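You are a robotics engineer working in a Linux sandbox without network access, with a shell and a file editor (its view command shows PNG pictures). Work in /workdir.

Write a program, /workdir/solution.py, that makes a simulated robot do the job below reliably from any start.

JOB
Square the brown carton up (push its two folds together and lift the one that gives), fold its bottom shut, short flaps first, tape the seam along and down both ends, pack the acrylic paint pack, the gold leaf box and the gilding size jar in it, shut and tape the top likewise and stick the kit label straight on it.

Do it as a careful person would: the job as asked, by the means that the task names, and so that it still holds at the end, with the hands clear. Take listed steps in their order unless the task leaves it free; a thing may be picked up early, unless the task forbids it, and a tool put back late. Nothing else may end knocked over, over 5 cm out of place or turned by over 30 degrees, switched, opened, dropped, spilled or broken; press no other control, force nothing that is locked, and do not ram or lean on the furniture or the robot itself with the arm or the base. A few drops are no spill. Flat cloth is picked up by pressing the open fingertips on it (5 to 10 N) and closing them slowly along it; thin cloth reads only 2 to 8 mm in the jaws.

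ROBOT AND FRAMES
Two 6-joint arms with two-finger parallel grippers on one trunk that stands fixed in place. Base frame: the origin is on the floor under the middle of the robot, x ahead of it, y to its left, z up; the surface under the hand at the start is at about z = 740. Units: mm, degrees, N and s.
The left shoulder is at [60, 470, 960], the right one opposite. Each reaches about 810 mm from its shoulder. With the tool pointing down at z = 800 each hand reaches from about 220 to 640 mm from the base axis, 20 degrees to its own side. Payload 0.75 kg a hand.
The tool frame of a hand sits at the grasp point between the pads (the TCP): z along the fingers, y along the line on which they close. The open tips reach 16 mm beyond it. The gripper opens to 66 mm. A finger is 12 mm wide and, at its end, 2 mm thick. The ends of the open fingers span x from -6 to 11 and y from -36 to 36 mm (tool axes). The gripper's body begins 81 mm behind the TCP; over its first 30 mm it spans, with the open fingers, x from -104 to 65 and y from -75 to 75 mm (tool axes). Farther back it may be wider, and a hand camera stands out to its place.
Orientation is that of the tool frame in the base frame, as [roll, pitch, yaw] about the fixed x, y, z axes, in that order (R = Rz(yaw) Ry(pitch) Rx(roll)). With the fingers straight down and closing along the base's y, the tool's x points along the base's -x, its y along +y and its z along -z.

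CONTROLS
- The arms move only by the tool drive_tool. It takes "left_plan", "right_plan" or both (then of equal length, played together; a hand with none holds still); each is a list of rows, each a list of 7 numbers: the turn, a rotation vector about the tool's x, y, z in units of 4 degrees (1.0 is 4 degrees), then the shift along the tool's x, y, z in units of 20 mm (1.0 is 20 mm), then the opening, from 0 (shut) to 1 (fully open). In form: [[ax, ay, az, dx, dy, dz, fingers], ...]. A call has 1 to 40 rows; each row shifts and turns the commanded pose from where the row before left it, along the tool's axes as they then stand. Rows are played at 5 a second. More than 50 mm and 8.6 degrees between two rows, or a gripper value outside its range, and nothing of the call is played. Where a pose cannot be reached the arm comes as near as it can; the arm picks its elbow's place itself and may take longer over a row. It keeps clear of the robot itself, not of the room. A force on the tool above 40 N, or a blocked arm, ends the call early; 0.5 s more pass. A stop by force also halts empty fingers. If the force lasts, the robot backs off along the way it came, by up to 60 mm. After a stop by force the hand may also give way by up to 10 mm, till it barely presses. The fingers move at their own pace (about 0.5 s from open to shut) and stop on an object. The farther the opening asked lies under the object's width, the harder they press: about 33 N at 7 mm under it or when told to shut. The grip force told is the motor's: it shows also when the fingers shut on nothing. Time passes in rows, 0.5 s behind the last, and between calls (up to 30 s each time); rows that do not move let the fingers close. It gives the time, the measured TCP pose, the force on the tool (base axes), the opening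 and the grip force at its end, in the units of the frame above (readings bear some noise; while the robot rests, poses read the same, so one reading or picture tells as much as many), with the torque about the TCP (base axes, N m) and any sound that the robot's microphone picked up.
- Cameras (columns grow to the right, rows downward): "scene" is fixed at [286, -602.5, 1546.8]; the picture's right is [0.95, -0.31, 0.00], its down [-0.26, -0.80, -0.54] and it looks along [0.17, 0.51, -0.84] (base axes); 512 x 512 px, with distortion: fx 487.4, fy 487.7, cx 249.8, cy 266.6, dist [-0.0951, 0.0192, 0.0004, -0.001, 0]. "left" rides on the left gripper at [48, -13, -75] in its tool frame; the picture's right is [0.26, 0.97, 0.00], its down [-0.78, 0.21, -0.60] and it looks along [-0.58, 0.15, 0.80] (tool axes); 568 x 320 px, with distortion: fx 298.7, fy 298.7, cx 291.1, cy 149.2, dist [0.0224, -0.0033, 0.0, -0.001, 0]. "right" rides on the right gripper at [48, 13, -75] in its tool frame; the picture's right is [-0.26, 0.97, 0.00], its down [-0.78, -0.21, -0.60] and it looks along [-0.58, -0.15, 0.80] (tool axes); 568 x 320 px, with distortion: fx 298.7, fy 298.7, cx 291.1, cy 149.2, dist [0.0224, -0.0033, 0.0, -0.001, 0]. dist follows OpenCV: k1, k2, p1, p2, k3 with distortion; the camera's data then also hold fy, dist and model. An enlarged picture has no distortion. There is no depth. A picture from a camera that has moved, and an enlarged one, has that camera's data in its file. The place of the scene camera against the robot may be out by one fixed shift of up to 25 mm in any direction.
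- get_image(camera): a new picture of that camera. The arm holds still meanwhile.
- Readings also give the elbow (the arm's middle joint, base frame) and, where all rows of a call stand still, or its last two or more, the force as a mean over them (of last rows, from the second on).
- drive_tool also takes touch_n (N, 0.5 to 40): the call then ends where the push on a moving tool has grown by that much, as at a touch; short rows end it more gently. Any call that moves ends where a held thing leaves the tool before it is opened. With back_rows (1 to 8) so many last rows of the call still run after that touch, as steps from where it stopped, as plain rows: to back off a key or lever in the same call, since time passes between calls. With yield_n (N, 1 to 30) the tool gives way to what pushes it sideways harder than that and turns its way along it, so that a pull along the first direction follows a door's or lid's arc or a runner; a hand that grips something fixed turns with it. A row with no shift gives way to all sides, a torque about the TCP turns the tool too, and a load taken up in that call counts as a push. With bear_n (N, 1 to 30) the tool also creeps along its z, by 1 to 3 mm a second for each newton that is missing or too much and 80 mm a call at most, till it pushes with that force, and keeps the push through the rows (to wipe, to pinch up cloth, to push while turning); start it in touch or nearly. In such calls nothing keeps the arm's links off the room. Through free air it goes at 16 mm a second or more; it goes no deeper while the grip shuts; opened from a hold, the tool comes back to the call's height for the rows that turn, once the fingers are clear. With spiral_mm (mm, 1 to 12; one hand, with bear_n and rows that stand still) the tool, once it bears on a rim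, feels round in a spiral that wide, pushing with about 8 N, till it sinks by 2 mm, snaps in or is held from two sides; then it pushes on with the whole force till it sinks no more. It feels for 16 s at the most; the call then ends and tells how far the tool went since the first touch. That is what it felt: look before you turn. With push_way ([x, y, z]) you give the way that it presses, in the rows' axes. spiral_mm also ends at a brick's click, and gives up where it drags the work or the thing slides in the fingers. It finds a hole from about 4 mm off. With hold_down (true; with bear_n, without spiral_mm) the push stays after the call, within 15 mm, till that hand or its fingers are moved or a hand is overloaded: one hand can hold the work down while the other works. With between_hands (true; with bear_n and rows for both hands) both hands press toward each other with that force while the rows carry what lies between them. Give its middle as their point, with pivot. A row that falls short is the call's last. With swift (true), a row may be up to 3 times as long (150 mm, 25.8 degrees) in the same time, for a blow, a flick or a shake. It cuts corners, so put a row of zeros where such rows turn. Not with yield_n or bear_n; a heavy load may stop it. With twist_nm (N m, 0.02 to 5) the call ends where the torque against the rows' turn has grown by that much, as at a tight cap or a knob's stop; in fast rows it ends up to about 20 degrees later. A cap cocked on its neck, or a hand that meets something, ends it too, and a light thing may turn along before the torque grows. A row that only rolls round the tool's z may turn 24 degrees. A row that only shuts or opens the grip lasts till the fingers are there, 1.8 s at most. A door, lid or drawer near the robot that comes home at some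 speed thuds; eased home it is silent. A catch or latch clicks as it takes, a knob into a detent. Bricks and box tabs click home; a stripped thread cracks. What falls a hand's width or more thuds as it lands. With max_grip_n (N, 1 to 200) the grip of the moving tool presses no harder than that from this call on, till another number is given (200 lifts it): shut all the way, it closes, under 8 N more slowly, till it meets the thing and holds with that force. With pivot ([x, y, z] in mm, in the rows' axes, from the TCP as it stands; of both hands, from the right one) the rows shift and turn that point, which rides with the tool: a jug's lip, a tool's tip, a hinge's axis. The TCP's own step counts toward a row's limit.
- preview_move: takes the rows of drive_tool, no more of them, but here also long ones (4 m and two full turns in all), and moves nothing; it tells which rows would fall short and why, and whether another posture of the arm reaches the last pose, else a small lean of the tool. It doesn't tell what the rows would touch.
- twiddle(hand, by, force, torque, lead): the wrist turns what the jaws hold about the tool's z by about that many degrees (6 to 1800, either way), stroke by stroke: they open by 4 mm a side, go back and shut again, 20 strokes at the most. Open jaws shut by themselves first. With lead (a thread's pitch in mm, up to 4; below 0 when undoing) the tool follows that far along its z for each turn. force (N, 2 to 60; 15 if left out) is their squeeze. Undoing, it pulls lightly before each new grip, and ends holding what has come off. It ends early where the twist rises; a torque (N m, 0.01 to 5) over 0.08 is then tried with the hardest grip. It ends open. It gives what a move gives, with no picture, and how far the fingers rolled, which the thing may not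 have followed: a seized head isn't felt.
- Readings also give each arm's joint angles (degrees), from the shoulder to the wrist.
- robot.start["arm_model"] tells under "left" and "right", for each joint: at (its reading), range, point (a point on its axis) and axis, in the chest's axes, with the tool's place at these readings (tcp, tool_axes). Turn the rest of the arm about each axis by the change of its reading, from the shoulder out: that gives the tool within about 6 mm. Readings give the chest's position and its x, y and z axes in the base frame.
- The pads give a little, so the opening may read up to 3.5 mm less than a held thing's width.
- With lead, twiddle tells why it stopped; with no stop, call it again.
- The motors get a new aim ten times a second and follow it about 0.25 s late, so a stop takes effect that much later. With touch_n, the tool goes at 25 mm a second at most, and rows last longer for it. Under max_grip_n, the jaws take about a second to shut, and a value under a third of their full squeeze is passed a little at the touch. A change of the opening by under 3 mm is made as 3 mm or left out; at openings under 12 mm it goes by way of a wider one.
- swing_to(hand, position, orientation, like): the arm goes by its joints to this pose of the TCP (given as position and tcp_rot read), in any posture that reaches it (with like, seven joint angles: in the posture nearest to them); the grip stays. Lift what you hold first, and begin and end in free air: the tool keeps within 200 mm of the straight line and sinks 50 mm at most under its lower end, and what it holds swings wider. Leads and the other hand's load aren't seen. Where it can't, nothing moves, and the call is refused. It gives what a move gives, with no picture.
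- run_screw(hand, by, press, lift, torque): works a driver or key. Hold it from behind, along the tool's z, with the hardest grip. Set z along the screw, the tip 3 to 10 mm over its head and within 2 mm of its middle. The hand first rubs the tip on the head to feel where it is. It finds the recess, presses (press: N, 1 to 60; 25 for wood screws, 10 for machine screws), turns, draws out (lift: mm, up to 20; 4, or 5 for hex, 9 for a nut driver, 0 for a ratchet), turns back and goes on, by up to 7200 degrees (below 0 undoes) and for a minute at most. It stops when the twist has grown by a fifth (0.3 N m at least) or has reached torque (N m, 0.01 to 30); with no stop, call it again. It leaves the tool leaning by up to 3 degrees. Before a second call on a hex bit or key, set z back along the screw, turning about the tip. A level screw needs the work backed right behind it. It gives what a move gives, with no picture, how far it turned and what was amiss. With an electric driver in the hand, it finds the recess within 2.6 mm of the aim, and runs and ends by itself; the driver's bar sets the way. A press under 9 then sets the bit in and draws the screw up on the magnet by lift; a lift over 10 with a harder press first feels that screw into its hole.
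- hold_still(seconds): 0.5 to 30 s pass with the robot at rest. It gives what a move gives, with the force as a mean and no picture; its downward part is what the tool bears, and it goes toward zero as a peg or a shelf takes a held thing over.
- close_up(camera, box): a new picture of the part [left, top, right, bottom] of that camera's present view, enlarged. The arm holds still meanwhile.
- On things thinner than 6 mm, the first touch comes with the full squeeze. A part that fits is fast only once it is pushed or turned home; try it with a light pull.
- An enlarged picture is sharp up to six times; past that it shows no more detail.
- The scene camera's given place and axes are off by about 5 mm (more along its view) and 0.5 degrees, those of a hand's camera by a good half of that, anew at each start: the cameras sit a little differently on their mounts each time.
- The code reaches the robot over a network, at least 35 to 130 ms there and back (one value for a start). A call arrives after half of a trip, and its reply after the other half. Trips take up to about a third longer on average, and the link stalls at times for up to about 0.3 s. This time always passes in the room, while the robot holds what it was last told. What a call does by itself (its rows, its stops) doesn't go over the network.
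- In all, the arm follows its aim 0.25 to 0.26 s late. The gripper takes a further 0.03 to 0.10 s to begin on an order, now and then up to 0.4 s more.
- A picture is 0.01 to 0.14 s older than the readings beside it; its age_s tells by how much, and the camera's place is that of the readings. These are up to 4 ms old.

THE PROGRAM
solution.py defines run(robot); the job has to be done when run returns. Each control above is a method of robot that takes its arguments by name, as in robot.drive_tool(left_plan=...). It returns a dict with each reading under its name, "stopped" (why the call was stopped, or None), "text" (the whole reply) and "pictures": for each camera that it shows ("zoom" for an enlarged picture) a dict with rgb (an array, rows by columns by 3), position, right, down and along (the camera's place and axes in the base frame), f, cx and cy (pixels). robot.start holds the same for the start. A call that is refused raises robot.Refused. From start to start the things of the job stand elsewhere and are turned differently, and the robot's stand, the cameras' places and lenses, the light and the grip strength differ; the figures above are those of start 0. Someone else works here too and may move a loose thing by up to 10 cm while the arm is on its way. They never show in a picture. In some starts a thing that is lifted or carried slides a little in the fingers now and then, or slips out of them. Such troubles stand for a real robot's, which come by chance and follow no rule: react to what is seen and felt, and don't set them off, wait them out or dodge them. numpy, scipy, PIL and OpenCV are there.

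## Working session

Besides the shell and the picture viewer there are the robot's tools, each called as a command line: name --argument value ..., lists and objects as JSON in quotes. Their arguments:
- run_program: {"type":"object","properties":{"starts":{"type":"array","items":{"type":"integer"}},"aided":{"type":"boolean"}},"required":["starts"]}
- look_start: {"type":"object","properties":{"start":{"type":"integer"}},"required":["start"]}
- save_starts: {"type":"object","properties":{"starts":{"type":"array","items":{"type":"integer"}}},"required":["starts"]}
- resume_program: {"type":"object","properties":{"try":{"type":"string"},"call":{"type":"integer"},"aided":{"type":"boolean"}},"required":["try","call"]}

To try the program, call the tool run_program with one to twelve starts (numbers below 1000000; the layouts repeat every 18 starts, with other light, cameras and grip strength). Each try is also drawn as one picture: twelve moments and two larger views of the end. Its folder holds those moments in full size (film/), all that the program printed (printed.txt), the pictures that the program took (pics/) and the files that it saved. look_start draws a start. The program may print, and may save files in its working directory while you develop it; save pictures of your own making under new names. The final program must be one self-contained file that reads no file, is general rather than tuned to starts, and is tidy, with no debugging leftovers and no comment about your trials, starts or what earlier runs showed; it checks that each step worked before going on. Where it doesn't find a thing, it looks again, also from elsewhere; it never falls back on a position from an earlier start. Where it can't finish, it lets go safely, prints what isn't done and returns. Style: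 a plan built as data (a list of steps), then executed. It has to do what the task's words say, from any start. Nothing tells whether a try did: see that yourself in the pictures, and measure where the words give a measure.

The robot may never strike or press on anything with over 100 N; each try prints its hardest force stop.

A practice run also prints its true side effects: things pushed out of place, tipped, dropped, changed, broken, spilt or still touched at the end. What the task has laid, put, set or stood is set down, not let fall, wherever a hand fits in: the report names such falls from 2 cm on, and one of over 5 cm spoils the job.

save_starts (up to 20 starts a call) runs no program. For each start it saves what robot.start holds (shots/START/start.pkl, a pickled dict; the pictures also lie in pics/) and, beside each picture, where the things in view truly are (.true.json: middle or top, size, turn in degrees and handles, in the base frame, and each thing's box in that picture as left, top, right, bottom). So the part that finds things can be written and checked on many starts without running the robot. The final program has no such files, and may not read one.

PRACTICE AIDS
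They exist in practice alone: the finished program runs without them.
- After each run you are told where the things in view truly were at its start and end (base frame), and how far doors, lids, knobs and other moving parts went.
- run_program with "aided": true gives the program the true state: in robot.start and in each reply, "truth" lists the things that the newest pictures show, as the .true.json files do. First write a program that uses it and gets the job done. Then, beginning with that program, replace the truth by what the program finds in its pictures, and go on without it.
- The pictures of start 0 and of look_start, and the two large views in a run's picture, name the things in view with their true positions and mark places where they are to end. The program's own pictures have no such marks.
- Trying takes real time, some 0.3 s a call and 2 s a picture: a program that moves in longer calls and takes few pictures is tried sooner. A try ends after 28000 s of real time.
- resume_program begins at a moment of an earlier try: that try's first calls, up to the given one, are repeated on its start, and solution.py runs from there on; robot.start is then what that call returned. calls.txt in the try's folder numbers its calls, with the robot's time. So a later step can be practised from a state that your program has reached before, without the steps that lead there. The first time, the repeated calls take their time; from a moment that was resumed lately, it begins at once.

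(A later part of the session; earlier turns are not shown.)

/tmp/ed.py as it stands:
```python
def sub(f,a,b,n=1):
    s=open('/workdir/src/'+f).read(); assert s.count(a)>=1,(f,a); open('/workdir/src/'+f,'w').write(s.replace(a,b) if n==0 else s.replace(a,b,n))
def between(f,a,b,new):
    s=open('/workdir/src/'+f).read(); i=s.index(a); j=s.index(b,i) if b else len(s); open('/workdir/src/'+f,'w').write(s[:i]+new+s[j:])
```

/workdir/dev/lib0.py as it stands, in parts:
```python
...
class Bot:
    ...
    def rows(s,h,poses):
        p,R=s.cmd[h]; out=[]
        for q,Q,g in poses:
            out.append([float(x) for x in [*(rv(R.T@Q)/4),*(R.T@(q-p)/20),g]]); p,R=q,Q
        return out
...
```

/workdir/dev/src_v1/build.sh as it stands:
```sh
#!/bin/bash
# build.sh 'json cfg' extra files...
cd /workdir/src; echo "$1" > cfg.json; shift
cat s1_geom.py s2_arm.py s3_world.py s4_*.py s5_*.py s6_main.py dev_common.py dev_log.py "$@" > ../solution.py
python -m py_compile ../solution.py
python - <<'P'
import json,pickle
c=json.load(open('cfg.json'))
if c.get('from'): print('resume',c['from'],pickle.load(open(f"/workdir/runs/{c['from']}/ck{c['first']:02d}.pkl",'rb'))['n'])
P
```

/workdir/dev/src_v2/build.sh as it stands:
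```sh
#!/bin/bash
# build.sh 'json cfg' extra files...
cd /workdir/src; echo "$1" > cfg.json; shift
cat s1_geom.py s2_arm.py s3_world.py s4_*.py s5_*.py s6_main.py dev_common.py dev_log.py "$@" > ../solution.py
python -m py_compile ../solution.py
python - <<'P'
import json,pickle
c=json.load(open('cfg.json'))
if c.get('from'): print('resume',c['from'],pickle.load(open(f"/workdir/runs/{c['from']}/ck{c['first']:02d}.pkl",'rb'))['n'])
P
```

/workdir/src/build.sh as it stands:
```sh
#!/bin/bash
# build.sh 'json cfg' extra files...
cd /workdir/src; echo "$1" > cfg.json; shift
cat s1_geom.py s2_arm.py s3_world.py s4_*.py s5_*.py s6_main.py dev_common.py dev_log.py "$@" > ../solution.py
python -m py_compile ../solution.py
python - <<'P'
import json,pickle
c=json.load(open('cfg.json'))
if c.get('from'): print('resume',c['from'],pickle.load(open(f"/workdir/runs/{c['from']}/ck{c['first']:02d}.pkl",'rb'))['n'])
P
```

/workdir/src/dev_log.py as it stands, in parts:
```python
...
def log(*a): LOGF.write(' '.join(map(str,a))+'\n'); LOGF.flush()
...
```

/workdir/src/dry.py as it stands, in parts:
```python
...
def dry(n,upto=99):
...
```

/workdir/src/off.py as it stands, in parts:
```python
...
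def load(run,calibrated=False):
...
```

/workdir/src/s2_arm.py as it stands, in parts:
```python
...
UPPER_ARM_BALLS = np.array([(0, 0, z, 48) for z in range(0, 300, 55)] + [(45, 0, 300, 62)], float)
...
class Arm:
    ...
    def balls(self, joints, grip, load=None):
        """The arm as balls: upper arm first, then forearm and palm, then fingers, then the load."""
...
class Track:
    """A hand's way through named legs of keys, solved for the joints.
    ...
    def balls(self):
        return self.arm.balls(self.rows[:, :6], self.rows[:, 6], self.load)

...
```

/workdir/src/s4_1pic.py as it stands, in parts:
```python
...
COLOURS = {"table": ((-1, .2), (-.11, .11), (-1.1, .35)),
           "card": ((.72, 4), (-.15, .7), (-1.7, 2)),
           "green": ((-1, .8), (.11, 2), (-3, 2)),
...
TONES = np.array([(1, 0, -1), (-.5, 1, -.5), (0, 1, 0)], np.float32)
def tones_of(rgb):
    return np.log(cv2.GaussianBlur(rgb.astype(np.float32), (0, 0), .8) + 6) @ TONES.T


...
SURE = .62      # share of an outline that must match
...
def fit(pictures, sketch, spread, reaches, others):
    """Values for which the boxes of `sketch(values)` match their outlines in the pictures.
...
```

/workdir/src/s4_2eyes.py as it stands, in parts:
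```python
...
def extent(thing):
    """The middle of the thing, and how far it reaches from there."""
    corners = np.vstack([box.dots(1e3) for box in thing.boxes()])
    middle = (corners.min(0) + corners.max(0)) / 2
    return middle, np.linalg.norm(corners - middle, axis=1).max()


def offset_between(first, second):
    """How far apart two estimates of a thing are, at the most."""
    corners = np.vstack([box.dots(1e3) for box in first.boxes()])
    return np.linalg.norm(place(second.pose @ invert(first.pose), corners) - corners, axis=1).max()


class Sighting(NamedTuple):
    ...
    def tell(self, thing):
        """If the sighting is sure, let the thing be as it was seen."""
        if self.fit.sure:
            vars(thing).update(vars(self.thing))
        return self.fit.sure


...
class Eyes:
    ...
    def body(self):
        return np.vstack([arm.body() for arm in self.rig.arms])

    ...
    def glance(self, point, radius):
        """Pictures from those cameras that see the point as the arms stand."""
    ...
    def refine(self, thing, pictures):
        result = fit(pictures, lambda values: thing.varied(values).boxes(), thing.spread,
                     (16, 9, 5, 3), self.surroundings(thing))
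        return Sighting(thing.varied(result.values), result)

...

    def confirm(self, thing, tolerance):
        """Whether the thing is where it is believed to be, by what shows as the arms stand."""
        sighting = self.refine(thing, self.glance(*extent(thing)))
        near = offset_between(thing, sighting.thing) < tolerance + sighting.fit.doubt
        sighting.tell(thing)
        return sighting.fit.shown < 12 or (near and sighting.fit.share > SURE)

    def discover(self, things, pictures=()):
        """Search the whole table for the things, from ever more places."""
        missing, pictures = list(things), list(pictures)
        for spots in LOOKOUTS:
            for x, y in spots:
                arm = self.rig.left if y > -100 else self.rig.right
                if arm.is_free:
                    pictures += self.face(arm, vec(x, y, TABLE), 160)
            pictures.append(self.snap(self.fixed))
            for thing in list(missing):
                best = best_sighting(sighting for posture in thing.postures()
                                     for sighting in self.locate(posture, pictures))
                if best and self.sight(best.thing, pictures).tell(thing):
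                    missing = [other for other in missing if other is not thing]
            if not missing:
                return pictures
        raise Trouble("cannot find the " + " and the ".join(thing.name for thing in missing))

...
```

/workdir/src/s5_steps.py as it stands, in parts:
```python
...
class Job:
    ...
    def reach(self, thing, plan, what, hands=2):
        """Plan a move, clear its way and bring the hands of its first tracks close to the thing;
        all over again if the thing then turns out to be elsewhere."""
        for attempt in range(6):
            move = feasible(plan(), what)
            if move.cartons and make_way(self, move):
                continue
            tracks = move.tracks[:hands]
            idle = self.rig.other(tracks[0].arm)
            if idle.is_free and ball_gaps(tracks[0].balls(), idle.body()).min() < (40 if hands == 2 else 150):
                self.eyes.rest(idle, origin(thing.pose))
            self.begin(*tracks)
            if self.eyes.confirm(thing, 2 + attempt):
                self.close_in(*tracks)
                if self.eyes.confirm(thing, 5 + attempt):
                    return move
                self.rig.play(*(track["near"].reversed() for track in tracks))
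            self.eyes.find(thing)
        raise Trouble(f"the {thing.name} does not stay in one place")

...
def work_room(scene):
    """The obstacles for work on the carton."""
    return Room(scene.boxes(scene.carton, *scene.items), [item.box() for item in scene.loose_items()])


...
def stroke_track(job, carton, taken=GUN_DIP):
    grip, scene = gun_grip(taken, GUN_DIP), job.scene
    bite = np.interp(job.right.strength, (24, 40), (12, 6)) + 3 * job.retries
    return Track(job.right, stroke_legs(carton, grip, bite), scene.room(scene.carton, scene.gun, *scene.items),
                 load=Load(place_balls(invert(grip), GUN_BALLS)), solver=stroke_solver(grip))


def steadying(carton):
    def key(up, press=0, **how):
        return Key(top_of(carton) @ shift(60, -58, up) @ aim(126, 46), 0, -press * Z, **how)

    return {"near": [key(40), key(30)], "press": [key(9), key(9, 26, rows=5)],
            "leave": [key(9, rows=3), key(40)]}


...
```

```bash
cd /workdir; cut -c1-190 runs/074_start36/log.txt | grep -v "heard: rip" | head -120; cat /tmp/dall.txt
```

```text
== 6 tape the bottom (call 231, t 0, real 0)
     232 confirm True [102/138 d0.9 n1 p2] tape gun [ 459.5 -556.3] 35 err [0.3 0.7] 0.3
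     239 confirm True [77/109 d1.3 n1 p2] tape gun [ 460.1 -557.2] 35 err [ 0.9 -0.3] 0.3
   244 lift     r [ 445 -587  821] e[-2.9 -0.3 -6.1] r0.7 F[  0   0 -10] w21.8
   252 seat     r [ 367 -278 1060] e[ 1.6  0.7 -1.7] r0.3 F[-1  1  0] w21.8
   253 round    r [ 487 -273 1033] e[ 0.5 -1.9 -3.5] r0.4 F[-8 -3 -6] w21.8
   259 start    r [ 414 -135 1107] e[ 8.8 -8.   5.9] r2.4 F[-1 -3  3] w26.0
   260 away     l [336 -76 972] e[-1.8  0.2 -3.6] r0.4 F[ 0  0 -5] w62.5
   264 press    l [395 -40 925] e[-1.1 -0.5 -0.7] r0.5 F[ 4 -2 16] w0.0
   267 finish   r [275 104 974] e[ 2.9 -4.   1.6] r1.3 F[-3 14 -3] w25.3
      heard: snap
   268 cut      r [ 319   22 1050] e[ 0.1 -1.6 10.6] r1.4 F[-2 15  3] w25.7
   276 down     r [ 449 -585  751] e[0.9 1.  2.9] r0.6 F[-6  3  3] w21.8
       true [[326.0, 235.0, 754.0], -7.0, 0] [[287.0, 386.0, 756.0], 180.0, 0] [[413.0, 411.0, 761.0], -163.0, 0]
       in hand [ 297.4 -742.9  211.6]
       in hand [ 342.3 -889.1  241.7]
       in hand [ 441.3 -837.8  305.7]
     280 find None [313/345 d0.7 n32 p3] up [ 377.1 -103.9  866.5] az 126.1 tilt 0 sh 90 fl [90. 90. 90. 90.] [-0. -0.  1.  1.]
             true up [ 377.2 -103.8  866.4] az 126.4 tilt 0 sh 89 fl [90. 90. 90. 90.] [ 0. -0.  0.  0.]
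     291 find None [287/308 d0.9 n1 p3] up [ 377.3 -104.2  866.5] az 126.2 tilt 0 sh 90 fl [90. 90. 90. 90.] [-0.  0.  1.  2.]
             true up [ 377.3 -103.8  866.3] az 126.4 tilt 0 sh 89 fl [90. 90. 90. 90.] [ 0. -0.  0.  0.]
== 7 lay it on its side (call 294, t 684, real 188)
     297 confirm True [113/129 d1.4 n1 p3] up [ 377.3 -104.2  866.5] az 126.2 tilt 0 sh 90 fl [90. 90. 90. 90.] [-0.  0.  1.  2.]
             true up [ 377.2 -103.8  866.4] az 126.4 tilt 0 sh 89 fl [90. 90. 90. 90.] [ 0. -0.  0.  0.]
     305 confirm True [94/115 d2.3 n1 p3] up [ 377.3 -104.2  866.5] az 126.2 tilt 0 sh 90 fl [90. 90. 90. 90.] [-0.  0.  1.  2.]
             true up [ 377.2 -103.8  866.3] az 126.4 tilt 0 sh 89 fl [90. 90. 90. 90.] [ 0. -0.  0.  0.]
   309 take     l [292 -30 895] e[-0.3 -1.1  0.5] r0.4 F[-7  7  2] w46.9 | r [ 423 -206  894] e[-0.8  1.8 -0.5] r0.7 F[14 -4 -5] w49.0
   310 move     l [382  11 844] e[-0.7 -0.1  1.3] r0.2 F[-5 12  7] w47.0 | r [ 381 -210  842] e[-1.6  0.5 -0.4] r1.0 F[-5 -8  6] w46.2
     311 find None [192/298 d0.8 n12 p3] ly [ 356.4 -101.4  818.5] x [ -1.1 100.    0. ] z [100.    1.1   0. ] sh 90 fl [90.  2.]
             true ly [ 356.5 -101.2  818.5] x [   1.4 -100.     0.1] z [100.    1.4  -0. ] sh 89 fl [90.  0.]
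== 8 stand it top up (call 319, t 736, real 248)
     320 confirm True [66/66 d0.8 n1 p2] acrylic paint pack [327.3 233.8] -7 err [0.7 0.6] -0.3
     327 confirm False [4/63 d15.0 n1 p2] acrylic paint pack [327.3 233.8] -7 err [30.8 44.5] -0.3
     330 find None [50/50 d0.9 n5 p2] acrylic paint pack [297.1 189.4] -7 err [0.6 0. ] 0.1
     333 confirm True [64/64 d0.9 n1 p2] acrylic paint pack [296.2 189.5] -7 err [-0.3  0.1] 0.0
     336 confirm True [57/61 d1.0 n1 p2] acrylic paint pack [296.5 189.7] -7 err [0.  0.3] 0.3
   341 lift     l [296 191 832] e[-0.9  1.3 -2. ] r0.2 F[ 0  0 -6] w51.2
   346 down     l [543 406 756] e[ 3.5 -1.3  0.6] r0.8 F[-1  1  2] w51.2
       true [[541.0, 407.0, 757.0], -1.0, 1] [[287.0, 386.0, 756.0], 180.0, 0] [[413.0, 411.0, 761.0], -163.0, 0]
       in hand [ 1.5 -0.8 -1.4]
       in hand [255.4 -23.3  -3.4]
       in hand [129.5   2.4  -6.9]
     349 find None [64/66 d1.0 n1 p2] acrylic paint pack [542.3 405.3] -1 err [0.4 0.4] 0.4
     355 confirm False [40/71 d8.7 n1 p3] ly [ 356.4 -101.4  818.5] x [ -1.1 100.    0. ] z [100.    1.1   0. ] sh 90 fl [90.  2.]
             true ly [ 356.6 -101.3  818.5] x [   1.4 -100.     0.2] z [100.    1.4  -0. ] sh 89 fl [90.  0.]
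     358 find None [212/234 d0.9 n7 p3] ly [ 356.7 -100.9  818.5] x [ -1.3 100.    0. ] z [100.    1.3   0. ] sh 90 fl [90.  2.]
             true ly [ 356.6 -101.3  818.5] x [   1.4 -100.     0.2] z [100.    1.4  -0. ] sh 89 fl [90.  0.]
     370 confirm False [41/75 d7.9 n1 p3] ly [ 356.7 -100.9  818.5] x [ -1.3 100.    0. ] z [100.    1.3   0. ] sh 90 fl [90.  2.]
             true ly [ 356.6 -101.3  818.5] x [   1.4 -100.     0.2] z [100.    1.4  -0. ] sh 89 fl [90.  0.]
     373 find None [214/233 d0.9 n5 p3] ly [ 356.7 -100.9  818.5] x [ -1.3 100.    0. ] z [100.    1.3   0. ] sh 90 fl [90.  2.]
             true ly [ 356.6 -101.3  818.5] x [   1.4 -100.     0.2] z [100.    1.4  -0. ] sh 89 fl [90.  0.]
     385 confirm False [41/78 d7.8 n1 p3] ly [ 356.7 -100.9  818.5] x [ -1.3 100.    0. ] z [100.    1.3   0. ] sh 90 fl [90.  2.]
             true ly [ 356.6 -101.3  818.5] x [   1.4 -100.     0.2] z [100.    1.4  -0. ] sh 89 fl [90.  0.]
     388 find None [216/234 d0.9 n6 p3] ly [ 356.7 -100.8  818.5] x [ -1.3 100.    0. ] z [100.    1.3   0. ] sh 90 fl [90.  2.]
             true ly [ 356.6 -101.3  818.5] x [   1.4 -100.     0.2] z [100.    1.4  -0. ] sh 89 fl [90.  0.]
     400 confirm False [41/75 d7.7 n1 p3] ly [ 356.7 -100.8  818.5] x [ -1.3 100.    0. ] z [100.    1.3   0. ] sh 90 fl [90.  2.]
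             true ly [ 356.6 -101.3  818.5] x [   1.4 -100.     0.2] z [100.    1.4  -0. ] sh 89 fl [90.  0.]
     403 find None [210/233 d0.9 n6 p3] ly [ 356.7 -101.   818.5] x [ -1.3 100.    0. ] z [100.    1.3   0. ] sh 90 fl [90.  2.]
             true ly [ 356.6 -101.3  818.5] x [   1.4 -100.     0.2] z [100.    1.4  -0. ] sh 89 fl [90.  0.]
     415 confirm False [40/73 d8.9 n1 p3] ly [ 356.7 -101.   818.5] x [ -1.3 100.    0. ] z [100.    1.3   0. ] sh 90 fl [90.  2.]
             true ly [ 356.6 -101.3  818.5] x [   1.4 -100.     0.2] z [100.    1.4  -0. ] sh 89 fl [90.  0.]
     418 find None [203/221 d0.9 n6 p3] ly [ 356.7 -100.9  818.5] x [ -1.4 100.    0. ] z [100.    1.4   0. ] sh 90 fl [90.  2.]
             true ly [ 356.6 -101.3  818.5] x [   1.4 -100.     0.2] z [100.    1.4  -0. ] sh 89 fl [90.  0.]
     430 confirm False [41/79 d8.1 n1 p3] ly [ 356.7 -100.9  818.5] x [ -1.4 100.    0. ] z [100.    1.4   0. ] sh 90 fl [90.  2.]
             true ly [ 356.6 -101.3  818.5] x [   1.4 -100.     0.2] z [100.    1.4  -0. ] sh 89 fl [90.  0.]
      swing left [ 63.   20.3 101.5 -69.1  -1.2 -76. ] [  81.9   25.6   85.5  -63.5   47.3 -106.1]
     433 find None [197/217 d0.9 n7 p3] ly [ 356.7 -101.   818.5] x [ -1.3 100.    0. ] z [100.    1.3   0. ] sh 90 fl [90.  2.]
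             true ly [ 356.6 -101.3  818.5] x [   1.4 -100.     0.2] z [100.    1.4  -0. ] sh 89 fl [90.  0.]
!! Setback at 'stand it top up': the carton does not stay in one place
       true [[541.0, 407.0, 754.0], -1.0, 0] [[287.0, 386.0, 756.0], 180.0, 0] [[413.0, 411.0, 761.0], -163.0, 0]
   445 away     r [ 309 -241  997] e[-3.1  2.7  0.9] r0.3 F[-2  1 -5] w66.0
   446 away     l [ 254  -62 1039] e[ 0.8 -0.1 -1.4] r0.4 F[ 1  0 -5] w66.0
     446 find None [312/352 d0.9 n1 p3] ly [ 356.7 -101.1  818.5] x [ -1.3 100.    0. ] z [100.    1.3   0. ] sh 90 fl [90.  3.]
             true ly [ 356.6 -101.3  818.5] x [   1.4 -100.     0.2] z [100.    1.4  -0. ] sh 89 fl [90.  0.]
== 8 stand it top up (call 449, t 1024, real 475)
     452 confirm False [41/70 d8.2 n1 p3] ly [ 356.7 -101.1  818.5] x [ -1.3 100.    0. ] z [100.    1.3   0. ] sh 90 fl [90.  3.]
             true ly [ 356.6 -101.3  818.5] x [   1.4 -100.     0.2] z [100.    1.4  -0. ] sh 89 fl [90.  0.]
     455 find None [203/231 d1.0 n7 p3] ly [ 356.4 -100.9  818.5] x [ -1.3 100.    0. ] z [100.    1.3   0. ] sh 90 fl [90.  3.]
             true ly [ 356.6 -101.3  818.5] x [   1.4 -100.     0.2] z [100.    1.4  -0. ] sh 89 fl [90.  0.]
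     467 confirm False [40/74 d8.8 n1 p3] ly [ 356.4 -100.9  818.5] x [ -1.3 100.    0. ] z [100.    1.3   0. ] sh 90 fl [90.  3.]
             true ly [ 356.6 -101.3  818.5] x [   1.4 -100.     0.2] z [100.    1.4  -0. ] sh 89 fl [90.  0.]
     470 find None [188/222 d0.9 n8 p3] ly [ 356.3 -100.6  818.5] x [ -1.2 100.    0. ] z [100.    1.2   0. ] sh 90 fl [90.  4.]
             true ly [ 356.6 -101.3  818.5] x [   1.4 -100.     0.2] z [100.    1.4  -0. ] sh 89 fl [90.  0.]
     482 confirm False [41/73 d7.9 n1 p3] ly [ 356.3 -100.6  818.5] x [ -1.2 100.    0. ] z [100.    1.2   0. ] sh 90 fl [90.  4.]
             true ly [ 356.6 -101.3  818.5] x [   1.4 -100.     0.2] z [100.    1.4  -0. ] sh 89 fl [90.  0.]
     485 find None [198/229 d1.0 n8 p3] ly [ 356.4 -100.7  818.5] x [ -1.4 100.    0. ] z [100.    1.4   0. ] sh 90 fl [90.  5.]
             true ly [ 356.6 -101.3  818.5] x [   1.4 -100.     0.2] z [100.    1.4  -0. ] sh 89 fl [90.  0.]
     497 confirm False [40/74 d8.9 n1 p3] ly [ 356.4 -100.7  818.5] x [ -1.4 100.    0. ] z [100.    1.4   0. ] sh 90 fl [90.  5.]
             true ly [ 356.6 -101.3  818.5] x [   1.4 -100.     0.2] z [100.    1.4  -0. ] sh 89 fl [90.  0.]
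     500 find None [186/227 d1.0 n7 p3] ly [ 356.3 -100.9  818.5] x [ -1.2 100.    0. ] z [100.    1.2   0. ] sh 90 fl [90.  5.]
             true ly [ 356.6 -101.3  818.5] x [   1.4 -100.     0.2] z [100.    1.4  -0. ] sh 89 fl [90.  0.]
     512 confirm False [41/78 d7.8 n1 p3] ly [ 356.3 -100.9  818.5] x [ -1.2 100.    0. ] z [100.    1.2   0. ] sh 90 fl [90.  5.]
             true ly [ 356.6 -101.3  818.5] x [   1.4 -100.     0.2] z [100.    1.4  -0. ] sh 89 fl [90.  0.]
     515 find None [184/226 d0.9 n7 p3] ly [ 356.4 -100.8  818.5] x [ -1.2 100.    0. ] z [100.    1.2   0. ] sh 90 fl [90.  5.]
             true ly [ 356.6 -101.3  818.5] x [   1.4 -100.     0.2] z [100.    1.4  -0. ] sh 89 fl [90.  0.]
     527 confirm False [41/77 d7.7 n1 p3] ly [ 356.4 -100.8  818.5] x [ -1.2 100.    0. ] z [100.    1.2   0. ] sh 90 fl [90.  5.]
             true ly [ 356.6 -101.3  818.5] x [   1.4 -100.     0.2] z [100.    1.4  -0. ] sh 89 fl [90.  0.]
     530 find None [191/232 d1.0 n7 p3] ly [ 356.4 -100.8  818.5] x [ -1.2 100.    0. ] z [100.    1.2   0. ] sh 90 fl [90.  5.]
             true ly [ 356.6 -101.3  818.5] x [   1.4 -100.     0.2] z [100.    1.4  -0. ] sh 89 fl [90.  0.]
!! Setback at 'stand it top up': the carton does not stay in one place
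       true [[541.0, 407.0, 754.0], -1.0, 0] [[287.0, 386.0, 756.0], 180.0, 0] [[413.0, 411.0, 761.0], -163.0, 0]
enough
0 ok 40s sim 824s arms -16 (tape the top/finishr) [(375, -120, -90)] ['lay the fla/square: 5 lim 5', 'ASIDE@lay the f', 'ASIDE@lay the f', 'stand it to/turn t: 5 l:table@move', 'ASIDE@stand it ']
1 ok 78s sim 788s arms -16 (tape the top/finishr) [(415, -160, -90)] ['stand it to/turn t: 5 l:table@move lim 5', 'ASIDE@stand it ', 'ASIDE@stand it ']
2 ok 85s sim 831s arms -16 (tape the top/finishr) [(355, -120, -78)] ['lay the fla/square: 4 lim 4', 'ASIDE@lay the f', 'lay it on i/turn t: 5 l:table@move lim 5', 'ASIDE@lay it on', 'ASIDE@lay it on']
3 ok 78s sim 804s arms -16 (tape the top/finishr) [(375, -140, -90)] ['lay the fla/square: 5 lim 5', 'ASIDE@lay the f', 'ASIDE@lay the f']
4 ok 48s sim 805s arms -16 (tape the top/finishr) [(393, -140, -90)] ['lay the fla/square: 5 lim 5', 'ASIDE@lay the f', 'ASIDE@lay the f', 'square the /square: 5 lim 5']
5 FAIL pack the gold leaf box no room or reach to set the gold leaf box aside ['ASIDE@pack the ', 'pack the go/set th: -5 l:box[314 134 871]ball35@near']
6 ok 32s sim 756s arms -16 (tape the top/finishr) [(390, -120, -90)] []
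7 ok 61s sim 781s arms -16 (tape the top/finishr) [(347, -40, -90)] ['lay the fla/square: 5 l:table@move lim 5', 'ASIDE@lay the f', 'lay the fla/square: 5 l:box[585 182 815]ball20@take']
8 ok 33s sim 804s arms -16 (tape the top/finishr) [(375, -120, -90)] ['lay the fla/square: 5 lim 5', 'ASIDE@lay the f', 'ASIDE@pack the ']
```

```bash
cd /workdir; sed -n 1,22p runs/074_start36/log.txt | cut -c1-150; python - <<'P'
import cv2,numpy as np
a=cv2.imread('/workdir/runs/074_start36/look_0355_confirm.jpg'); b=cv2.imread('/workdir/runs/074_start36/look_0311_find.jpg')
w=max(a.shape[1],b.shape[1]); cv2.imwrite('/workdir/v/a.jpg',np.vstack([np.pad(i,((0,0),(0,w-i.shape[1]),(0,0))) for i in(a,b)]))
P
```

```text
== 6 tape the bottom (call 231, t 0, real 0)
     232 confirm True [102/138 d0.9 n1 p2] tape gun [ 459.5 -556.3] 35 err [0.3 0.7] 0.3
     239 confirm True [77/109 d1.3 n1 p2] tape gun [ 460.1 -557.2] 35 err [ 0.9 -0.3] 0.3
   244 lift     r [ 445 -587  821] e[-2.9 -0.3 -6.1] r0.7 F[  0   0 -10] w21.8
   252 seat     r [ 367 -278 1060] e[ 1.6  0.7 -1.7] r0.3 F[-1  1  0] w21.8
   253 round    r [ 487 -273 1033] e[ 0.5 -1.9 -3.5] r0.4 F[-8 -3 -6] w21.8
      heard: rip, rip, rip, rip
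      heard: rip
   259 start    r [ 414 -135 1107] e[ 8.8 -8.   5.9] r2.4 F[-1 -3  3] w26.0
   260 away     l [336 -76 972] e[-1.8  0.2 -3.6] r0.4 F[ 0  0 -5] w62.5
      heard: rip
   264 press    l [395 -40 925] e[-1.1 -0.5 -0.7] r0.5 F[ 4 -2 16] w0.0
      heard: rip, rip, rip, rip
      heard: rip, rip
   267 finish   r [275 104 974] e[ 2.9 -4.   1.6] r1.3 F[-3 14 -3] w25.3
      heard: snap
   268 cut      r [ 319   22 1050] e[ 0.1 -1.6 10.6] r1.4 F[-2 15  3] w25.7
   276 down     r [ 449 -585  751] e[0.9 1.  2.9] r0.6 F[-6  3  3] w21.8
       true [[326.0, 235.0, 754.0], -7.0, 0] [[287.0, 386.0, 756.0], 180.0, 0] [[413.0, 411.0, 761.0], -163.0, 0]
       in hand [ 297.4 -742.9  211.6]
       in hand [ 342.3 -889.1  241.7]
       in hand [ 441.3 -837.8  305.7]
```

View /workdir/v/a.jpg

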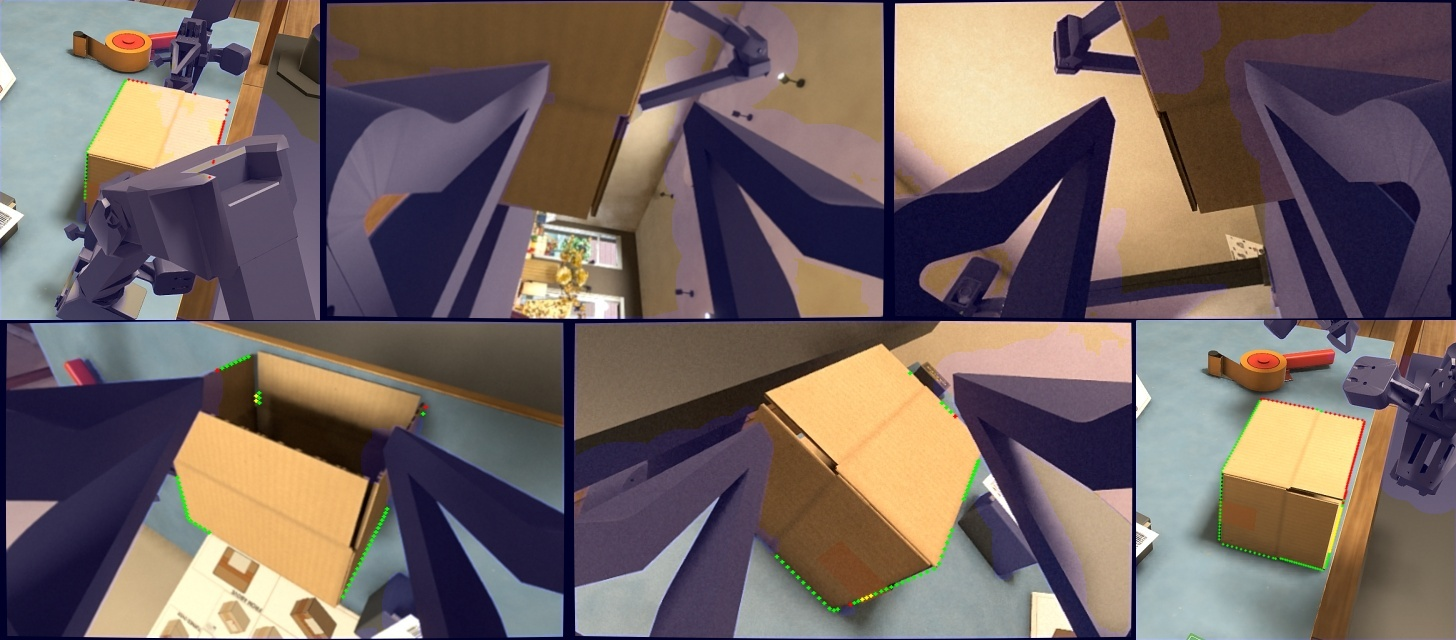

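```bash
cd /workdir; cat src/off.py | head -40; python - <<'P'
import pickle,numpy as np,cv2,glob
for f in sorted(glob.glob('runs/074_start36/p03[15]*.pkl')):
    d=pickle.load(open(f,'rb'))
    if d['cam']=='scene':
        im=d['shot']['rgb']; h=im.shape[0]; g=lambda x,y:im[int(y*h)-2:int(y*h)+3,int(x*h)-2:int(x*h)+3].reshape(-1,3).mean(0).round()
        print(f,im.shape,[g(*p) for p in((.42,.35),(.62,.36),(.55,.3),(.1,.4),(.45,.62),(.02,.68))])
P
```

```text
"""offline vision helpers"""
import sys,glob,copy
for f in ['s1_geom.py','s2_arm.py','s3_world.py']+sorted(glob.glob('/workdir/src/s4_*.py'))+['dev_common.py']: exec(compile(open(f if f[0]=='/' else '/workdir/src/'+f).read(),f,'exec'))
class Fake:
    class Refused(Exception): pass
    def __init__(s,start): s.start=start
def load(run,calibrated=False):
    D=pickle.load(open(glob.glob(f'/workdir/runs/{run}*/rec.pkl')[0],'rb')); rig=Rig(Fake(D['start'])); E=Eyes(rig,Scene())
    cams={'scene':E.fixed,**{a.name:c for a,c in E.hands.items()}}; P=[]
    def setcal(v):
        rows=v[12:].reshape(5,6).copy(); E.fixed.error=rows[0]
        for i,(a,c) in enumerate(E.hands.items()): a.offsets,c.error=rows[1+i],rows[3+i]
    for r in D['rec']:
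        if r['tag'] not in('start','first','cal'): setcal(D['values'])
        c=cams[r['cam']]
        if c.arm: c.arm.read=r['read']
        p=Picture(c,r['shot'],r['body']); p.tag=r['tag']; p.shot=r['shot']; P.append(p)
    if not calibrated: setcal(D['values']*0)
    E.setcal=setcal
    return E,P,D
def sheet(ims,cols,name='a'):
    w=max(i.shape[1] for i in ims); rows=[]
    for i in range(0,len(ims),cols):
        r=ims[i:i+cols]; c=np.zeros((max(x.shape[0] for x in r),w*cols,3),np.uint8)
        for j,x in enumerate(r): c[:x.shape[0],j*w:j*w+x.shape[1]]=x
        rows.append(c)
    cv2.imwrite(f'/workdir/v/{name}.jpg',np.vstack(rows),[1,90])
def free_camera(p,boxes):
    """the picture's own camera correction against the boxes"""
    keep=p.camera.error.copy()
    def sk(v): p.camera.error=keep+v; return boxes
    r=fit([p],sk,vec(30,30,30,5,5,5),(25,14,8,5,3,3),ROBOT_BOXES); sk(r.values); pose=p.pose; p.camera.error=keep
    return pose,r
def dec(v):
    if isinstance(v,tuple) and v and isinstance(v[0],str) and v[0]=='@': return globals()[v[1]](**{k:dec(x) for k,x in v[2].items() if v[1]=='Box' or k in globals()[v[1]].__dataclass_fields__})
    if isinstance(v,list): return [dec(x) for x in v]
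    return v
def replay(run,ck=1):
    """eyes with the checkpoint's state, and a loader for recorded pictures"""
    d=f'/workdir/runs/{run}'; rig=Rig(Fake(pickle.load(open(d+'/start.pkl','rb')))); E=Eyes(rig,Scene()); S=pickle.load(open(f'{d}/ck{ck:02d}.pkl','rb'))
runs/074_start36/p0312.pkl (512, 512, 3) [array([254., 221., 140.]), array([254., 227., 146.]), array([255., 223., 142.]), array([166., 187., 189.]), array([64., 54., 39.]), array([205., 199., 191.])]
runs/074_start36/p0319.pkl (512, 512, 3) [array([254., 221., 139.]), array([254., 227., 146.]), array([254., 221., 140.]), array([168., 188., 191.]), array([113.,  81.,  44.]), array([207., 201., 192.])]
runs/074_start36/p0350.pkl (512, 512, 3) [array([98., 85., 66.]), array([101.,  88.,  69.]), array([99., 85., 66.]), array([73., 60., 42.]), array([162., 183., 184.]), array([49., 39., 26.])]
runs/074_start36/p0356.pkl (512, 512, 3) [array([254., 221., 140.]), array([254., 227., 146.]), array([254., 223., 142.]), array([168., 189., 191.]), array([63., 53., 39.]), array([198., 192., 182.])]
runs/074_start36/p0359.pkl (512, 512, 3) [array([254., 221., 140.]), array([254., 227., 145.]), array([254., 223., 142.]), array([168., 189., 190.]), array([63., 53., 39.]), array([198., 192., 182.])]
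```

```bash
cd /workdir/src; export OMP_NUM_THREADS=1 OPENBLAS_NUM_THREADS=1; python - <<'P'
exec(open('/tmp/ed.py').read())
sub('s4_1pic.py','''    return np.log(cv2.GaussianBlur(rgb.astype(np.float32), (0, 0), .8) + 6) @ TONES.T
''','''    """Warmth, greenness and lightness; a red that is cut off is estimated from green and blue."""
    logs = np.log(cv2.GaussianBlur(rgb.astype(np.float32), (0, 0), .8) + 6)
    red, green, blue = np.moveaxis(logs, -1, 0)
    red[:] = np.where(rgb[..., 0] < 250, red, np.maximum(red, green + .6 * (green - blue)))
    return logs @ TONES.T
''')
sub('s4_1pic.py','"card": ((.72, 4)','"card": ((.66, 4)')
between('s4_2eyes.py','    def confirm(','    def discover','''    def confirm(self, thing, tolerance, leniency):
        """Whether the thing is where it is believed to be, by what shows as the arms stand."""
        sighting = self.refine(thing, self.glance(*extent(thing)))
        near = offset_between(thing, sighting.thing) < tolerance + leniency + sighting.fit.doubt
        sighting.tell(thing)
        return sighting.fit.shown < 12 or (near and sighting.fit.share > SURE - .09 * leniency)

''')
sub('s5_steps.py','confirm(thing, 2 + attempt)','confirm(thing, 2, attempt)');sub('s5_steps.py','confirm(thing, 5 + attempt)','confirm(thing, 5, attempt)')
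P
cat /tmp/g2.py; cat > /tmp/w2.py <<'P'
exec(open('/tmp/w1.py').read())
job=dry(6,6); c=job.scene.carton; st=stroke_track(job,c); sd=Track(job.left,steadying(c),work_room(job.scene))
R=st.balls(); n0=len(UPPER_ARM_BALLS)
for nm,L in (('cover',job.left.body()),('steady',job.left.balls(sd.rows[sd.spans['press'][-1].stop-1,:6],0.))):
    for leg,sp in st.spans.items():
        o=[]
        for s in sp:
            B=R[s]; D=np.linalg.norm(B[:,:,None,:3]-L[None,None,:,:3],axis=-1)-B[:,:,None,3]-L[None,None,:,3]; i,a,b=np.unravel_index(D.argmin(),D.shape); o.append(f'{D.min():.0f}({a-n0},{b-n0})')
        print(nm,leg,*o[:9])
P
python /tmp/w2.py; tail -9 /tmp/dall.txt
```

```text
import sys; sys.argv=['x']
exec(open('/workdir/src/dry.py').read())
def from_ck(run,k):
    job=make(0); S=pickle.load(open(f'/workdir/runs/{run}/ck{k:02d}.pkl','rb'))
    def dec(v):
        if isinstance(v,tuple) and v and isinstance(v[0],str) and v[0]=='@': return globals()[v[1]](**{k:dec(x) for k,x in v[2].items()})
        if isinstance(v,list): return [dec(x) for x in v]
        return v
    for a in job.rig.arms:
        for k,v in S['arms'][a.name].items(): setattr(a,k,Load(**v) if k=='load' else v)
    for k,v in S['scene'].items(): setattr(job.scene,k,dec(v))
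    return job
6 ok 5s sim 184s arms 30 (fold the long bottom flaps/foldl) [(390, -120, -90)] []
cover near 184(68,43) 180(68,43)
cover seat 147(68,43) 147(68,43)
cover round 147(68,43) 156(68,43) 204(68,31) 183(20,23)
cover start 165(20,23) 149(20,23) 143(20,23) 143(20,23) 146(68,31) 144(68,31) 141(68,31) 136(68,31) 39(68,31)
cover finish 11(68,31) -51(61,29) -53(61,29) -50(56,29) -52(56,29) -52(56,29) -48(57,29)
cover cut -39(56,16) -41(56,16) -41(56,16) -44(58,29) -47(58,29) -47(58,29) -47(58,29) -45(59,29) -46(59,29)
cover leave -49(59,29) -50(55,29)
steady near 243(68,43) 238(68,43)
steady seat 189(68,31) 189(68,31)
steady round 189(68,31) 204(68,31) 215(68,31) 194(68,31)
steady start 175(68,31) 161(68,31) 152(68,31) 152(68,31) 153(68,31) 151(68,31) 148(68,31) 144(68,31) 54(68,31)
steady finish 33(68,43) 19(59,23) 22(62,7) 22(55,7) 22(55,7) 22(55,7) 22(56,7)
steady cut 24(57,7) 22(57,7) 21(57,7) 21(57,7) 21(57,7) 21(58,7) 21(58,7) 22(59,7) 21(59,7)
steady leave 21(58,7) 21(58,7)
0 ok 40s sim 824s arms -16 (tape the top/finishr) [(375, -120, -90)] ['lay the fla/square: 5 lim 5', 'ASIDE@lay the f', 'ASIDE@lay the f', 'stand it to/turn t: 5 l:table@move', 'ASIDE@stand it ']
1 ok 78s sim 788s arms -16 (tape the top/finishr) [(415, -160, -90)] ['stand it to/turn t: 5 l:table@move lim 5', 'ASIDE@stand it ', 'ASIDE@stand it ']
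2 ok 85s sim 831s arms -16 (tape the top/finishr) [(355, -120, -78)] ['lay the fla/square: 4 lim 4', 'ASIDE@lay the f', 'lay it on i/turn t: 5 l:table@move lim 5', 'ASIDE@lay it on', 'ASIDE@lay it on']
3 ok 78s sim 804s arms -16 (tape the top/finishr) [(375, -140, -90)] ['lay the fla/square: 5 lim 5', 'ASIDE@lay the f', 'ASIDE@lay the f']
4 ok 48s sim 805s arms -16 (tape the top/finishr) [(393, -140, -90)] ['lay the fla/square: 5 lim 5', 'ASIDE@lay the f', 'ASIDE@lay the f', 'square the /square: 5 lim 5']
5 FAIL pack the gold leaf box no room or reach to set the gold leaf box aside ['ASIDE@pack the ', 'pack the go/set th: -5 l:box[314 134 871]ball35@near']
6 ok 32s sim 756s arms -16 (tape the top/finishr) [(390, -120, -90)] []
7 ok 61s sim 781s arms -16 (tape the top/finishr) [(347, -40, -90)] ['lay the fla/square: 5 l:table@move lim 5', 'ASIDE@lay the f', 'lay the fla/square: 5 l:box[585 182 815]ball20@take']
8 ok 33s sim 804s arms -16 (tape the top/finishr) [(375, -120, -90)] ['lay the fla/square: 5 lim 5', 'ASIDE@lay the f', 'ASIDE@pack the ']
```

View /workdir/runs/074_start36/film.png

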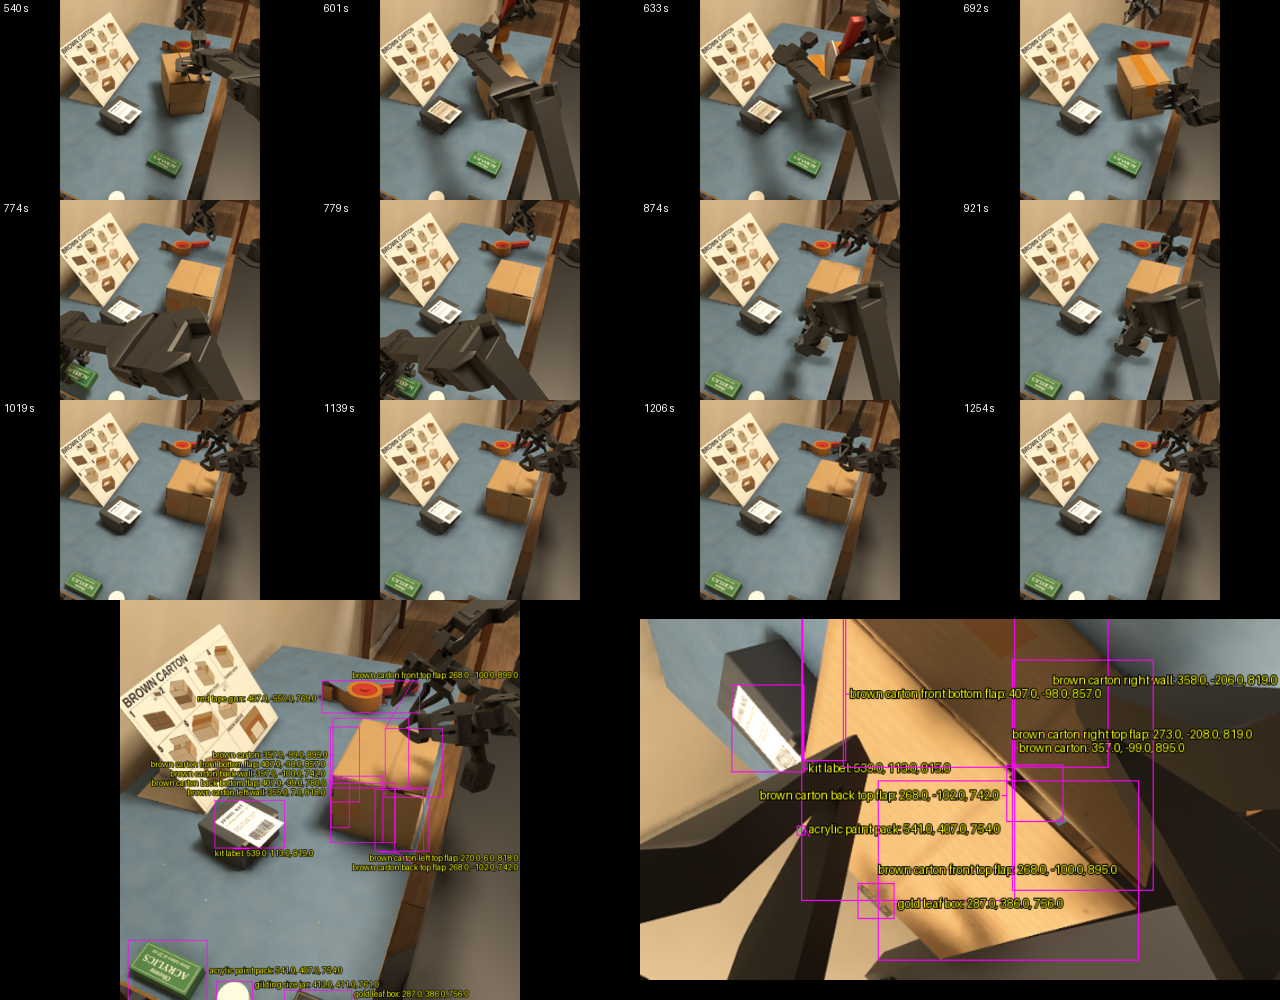

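```bash
cd /workdir/src; cat /tmp/d2.txt; ./build.sh '{"rec":1,"from":"074_start36","first":8,"upto":14,"setbacks":1,"snap":["down","spread"],"watch":["acrylic paint pack","gold leaf box","gilding size jar"]}'
```

```text
resume 074_start36 319
```

resume_program --try "074_start36" --call 319 --aided true

```text
start 36: the program ran to its end; ended at 1041 s after 172 calls; force stops 0; side effects: none; picture: runs/075_start36/film.png
truly, at the start (base frame, mm): brown carton middle [408.0, -153.0, 742.0], turned -72.0 degrees; acrylic paint pack middle [326.0, 235.0, 754.0], turned -7.0 degrees; brown carton inside top [366.0, -167.0, 818.0], turned -72.0 degrees; gold leaf box middle [314.0, 109.0, 756.0], turned 82.0 degrees; gilding size jar middle [406.0, 82.0, 760.0], turned -163.0 degrees; kit label middle [539.0, 113.0, 815.0], turned -102.0 degrees; brown carton left bottom flap middle [318.0, -151.0, 748.0], turned to 0.0 degrees (shut 90.0, open 0.0); brown carton front bottom flap middle [324.0, -181.0, 742.0], turned to 0.0 degrees (shut 90.0, open 0.0); brown carton left wall middle [399.0, -125.0, 748.0], turned to 2.0 degrees (shut 90.0, open 0.0); brown carton left top flap middle [480.0, -98.0, 748.0], turned to 0.0 degrees (shut 90.0, open 0.0); brown carton front top flap middle [493.0, -126.0, 742.0], turned to 0.0 degrees (shut 90.0, open 0.0); brown carton back bottom flap middle [370.0, -323.0, 751.0], turned to 0.0 degrees (shut 90.0, open 0.0); brown carton back wall middle [455.0, -296.0, 751.0], turned to 178.0 degrees (shut 90.0, open 0.0); brown carton back top flap middle [539.0, -268.0, 751.0], turned to 0.0 degrees (shut 90.0, open 0.0); label feeder middle [564.0, 108.0, 777.0], turned -102.0 degrees
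truly, at the end (base frame, mm): brown carton middle [413.0, -12.0, 792.0], turned -87.0 degrees; acrylic paint pack middle [335.0, 23.0, 761.0], turned -176.0 degrees; brown carton inside top [337.0, -15.0, 748.0], turned -87.0 degrees; gold leaf box middle [311.0, -60.0, 763.0], turned -177.0 degrees; gilding size jar middle [381.0, -53.0, 768.0], turned -8.0 degrees; kit label middle [539.0, 113.0, 815.0], turned -102.0 degrees; brown carton front top flap middle [436.0, -11.0, 874.0], turned to -36.3 degrees (shut 90.0, open 0.0); brown carton right top flap middle [344.0, -145.0, 870.0], turned to -35.3 degrees (shut 90.0, open 0.0); brown carton back top flap middle [238.0, -22.0, 874.0], turned to -35.0 degrees (shut 90.0, open 0.0); brown carton right wall middle [342.0, -123.0, 792.0], turned to 89.3 degrees (shut 90.0, open 0.0); brown carton left top flap middle [330.0, 111.0, 871.0], turned to -33.2 degrees (shut 90.0, open 0.0); brown carton back wall middle [260.0, -21.0, 792.0], turned to 90.7 degrees (shut 90.0, open 0.0); brown carton front bottom flap middle [375.0, -14.0, 742.0], turned to 90.1 degrees (shut 90.0, open 0.0); brown carton right bottom flap middle [340.0, -85.0, 746.0], turned to 89.8 degrees (shut 90.0, open 0.0); brown carton left wall middle [331.0, 91.0, 792.0], turned to 89.3 degrees (shut 90.0, open 0.0); brown carton back bottom flap middle [298.0, -19.0, 742.0], turned to 90.1 degrees (shut 90.0, open 0.0)
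truly, parts that move: brown carton left bottom flap turns from 90 (shut) to 0 (open) degrees: 0 at the start, 0 to 90 on the way, 89.8 at the end; brown carton front bottom flap turns from 90 (shut) to 0 (open) degrees: 0 at the start, 0 to 90.3 on the way, 90.1 at the end; brown carton left wall turns from 90 (shut) to 0 (open) degrees: 2 at the start, 2 to 89.3 on the way, 89.3 at the end; brown carton left top flap turns from 90 (shut) to 0 (open) degrees: 0 at the start, -60.1 to 0 on the way, -33.2 at the end; brown carton front top flap turns from 90 (shut) to 0 (open) degrees: 0 at the start, -65.7 to 0.4 on the way, -36.3 at the end; brown carton back bottom flap turns from 90 (shut) to 0 (open) degrees: 0 at the start, 0 to 90.3 on the way, 90.1 at the end; brown carton back wall turns from 90 (shut) to 0 (open) degrees: 178 at the start, 90.6 to 178 on the way, 90.7 at the end; brown carton back top flap turns from 90 (shut) to 0 (open) degrees: 0 at the start, -63.6 to 3 on the way, -35 at the end
```

```bash
cd /workdir; cat > /tmp/lg.sh <<'E'
#!/bin/bash
# compact log
grep -v "heard: rip\|confirm True\|^             true" /workdir/runs/$1/log.txt | sed 's/  */ /g; s/\. / /g; s/\.\]/]/g' | cut -c1-${2:-170}
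E
chmod +x /tmp/lg.sh; /tmp/lg.sh 075_start36; cat /tmp/d2.txt; pgrep -af dry.py
```

```text
== 8 stand it top up (call 319, t 0, real 205)
 325 confirm False [6/62 d5.2 n1 p2] acrylic paint pack [327.4 233.6] -8 err [30.9 44.3] -0.5
 328 find None [49/51 d0.9 n5 p2] acrylic paint pack [297.2 189.4] -7 err [0.7 0.1] 0.2
 339 lift l [296 189 833] e[-1.2 0 -1 ] r0.3 F[ 0 0 -7] w51.2
 343 down l [542 407 758] e[ 1.8 -0.4 3 ] r0.2 F[-1 0 2] w51.2
 true [[542.0, 408.0, 759.0], -1.0, 1] [[287.0, 386.0, 756.0], 180.0, 0] [[413.0, 411.0, 761.0], -163.0, 0]
 in hand [-1.1 -0.7 -1 ]
 in hand [253.9 -22.4 1.6]
 in hand [127.9 2.4 -3.2]
 346 find None [64/66 d1.0 n1 p2] acrylic paint pack [543.9 406.1] -1 err [1 0.2] 0.6
 364 take l [326 8 844] e[-1.5 -0.8 1.5] r0.2 F[-5 12 5] w46.8 | r [ 330 -211 845] e[-0.1 1.9 2.4] r0.4 F[-4 -9 -2] w48.1
 366 move l [358 90 822] e[-0.7 -0.8 1.8] r0.5 F[-4 9 7] w46.4 | r [ 354 -130 822] e[-4.9 1.3 2.1] r0.3 F[ -6 -10 5] w48.2
 368 find None [271/288 d0.8 n2 p3] up [337.1 -18.9 792.2] az 90.2 tilt 0 sh 91 fl [ 2 1 -1 1] [90 90 90 90]
== 9 spread the long flaps (call 378, t 842, real 309)
 393 spread l [222 -19 870] e[8.3 1.6 2.3] r1.0 F[ 5 -3 8] w0.0 | r [449 -8 870] e[-11.8 9.2 1.4] r1.2 F[-14 -7 5] w0.0
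 true [[542.0, 408.0, 754.0], -1.0, 0] [[287.0, 386.0, 756.0], 180.0, 0] [[413.0, 411.0, 761.0], -163.0, 0]
 396 find None [172/181 d0.8 n1 p3] up [337.7 -18.1 792.2] az 92.6 tilt 0 sh 91 fl [-36 -0 -35 2] [90 90 90 90]
== 10 spread the short flaps (call 399, t 883, real 343)
 413 spread l [329 132 868] e[-1.2 -3.4 3.3] r0.3 F[ 1 -5 3] w0.0 | r [ 345 -169 866] e[-0.3 2.7 1.6] r0.7 F[1 4 7] w0.0
 true [[542.0, 408.0, 754.0], -1.0, 0] [[287.0, 386.0, 756.0], 180.0, 0] [[413.0, 411.0, 761.0], -163.0, 0]
 416 find None [106/113 d0.9 n1 p3] up [336.7 -17.1 792.2] az 92.6 tilt 0 sh 91 fl [-36 -32 -35 -36] [90 90 90 90]
== 11 pack the acrylic paint pack (call 419, t 912, real 373)
 431 lift l [561 408 834] e[-1.9 1.8 -0.1] r0.3 F[ 0 0 -6] w51.2
 439 down l [315 22 767] e[-0.3 1 1.5] r0.2 F[-8 13 1] w51.2
 true [[335.0, 23.0, 767.0], -177.0, 9] [[287.0, 386.0, 756.0], 180.0, 0] [[413.0, 411.0, 761.0], -163.0, 0]
 in hand [19.3 1.2 -4.6]
 in hand [ 6.6 -357.2 69.8]
 in hand [ 129.5 -376.6 37.4]
 442 find None [92/117 d1.0 n18 p2] up [337.1 -17.4 792.2] az 92.8 tilt 0 sh 91 fl [-36 -34 -34 -36] [90 90 90 90]
== 12 pack the gold leaf box (call 444, t 956, real 414)
 455 lift l [290 386 840] e[ 0.2 -0.1 1.7] r0.6 F[-1 0 -5] w50.5
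 462 down l [311 -58 774] e[ 0.3 -1 4.2] r0.4 F[-4 7 2] w50.4
 true [[335.0, 23.0, 761.0], -176.0, 0] [[311.0, -58.0, 773.0], -177.0, 17] [[413.0, 411.0, 761.0], -163.0, 0]
 in hand [ 27.2 -78.6 -6.7]
 in hand [-0.1 1.9 1.2]
 in hand [ 108.1 -456.7 -91 ]
 465 find None [105/138 d1.0 n18 p2] up [337.2 -17.2 792.2] az 92.9 tilt 0 sh 91 fl [-36 -33 -34 -35] [90 90 90 90]
== 13 pack the gilding size jar (call 467, t 998, real 452)
 478 lift l [412 408 846] e[-2.4 -1.5 -0.7] r0.2 F[ 0 2 -6] w46.3
 486 down l [383 -53 781] e[-0.5 -1.1 2.8] r0.4 F[0 0 3] w46.3
 true [[335.0, 23.0, 761.0], -176.0, 0] [[311.0, -60.0, 763.0], -177.0, 0] [[381.0, -52.0, 776.0], -10.0, 9]
 in hand [ 43.8 78.1 -12.8]
 in hand [ 73.6 -2.9 -15.2]
 in hand [ 4.6 -0.3 3.7]
 489 find None [155/164 d0.8 n1 p2] up [336.6 -17.1 792.2] az 92.7 tilt 0 sh 91 fl [-36 -34 -34 -36] [90 90 90 90]
end 491 real 489
```

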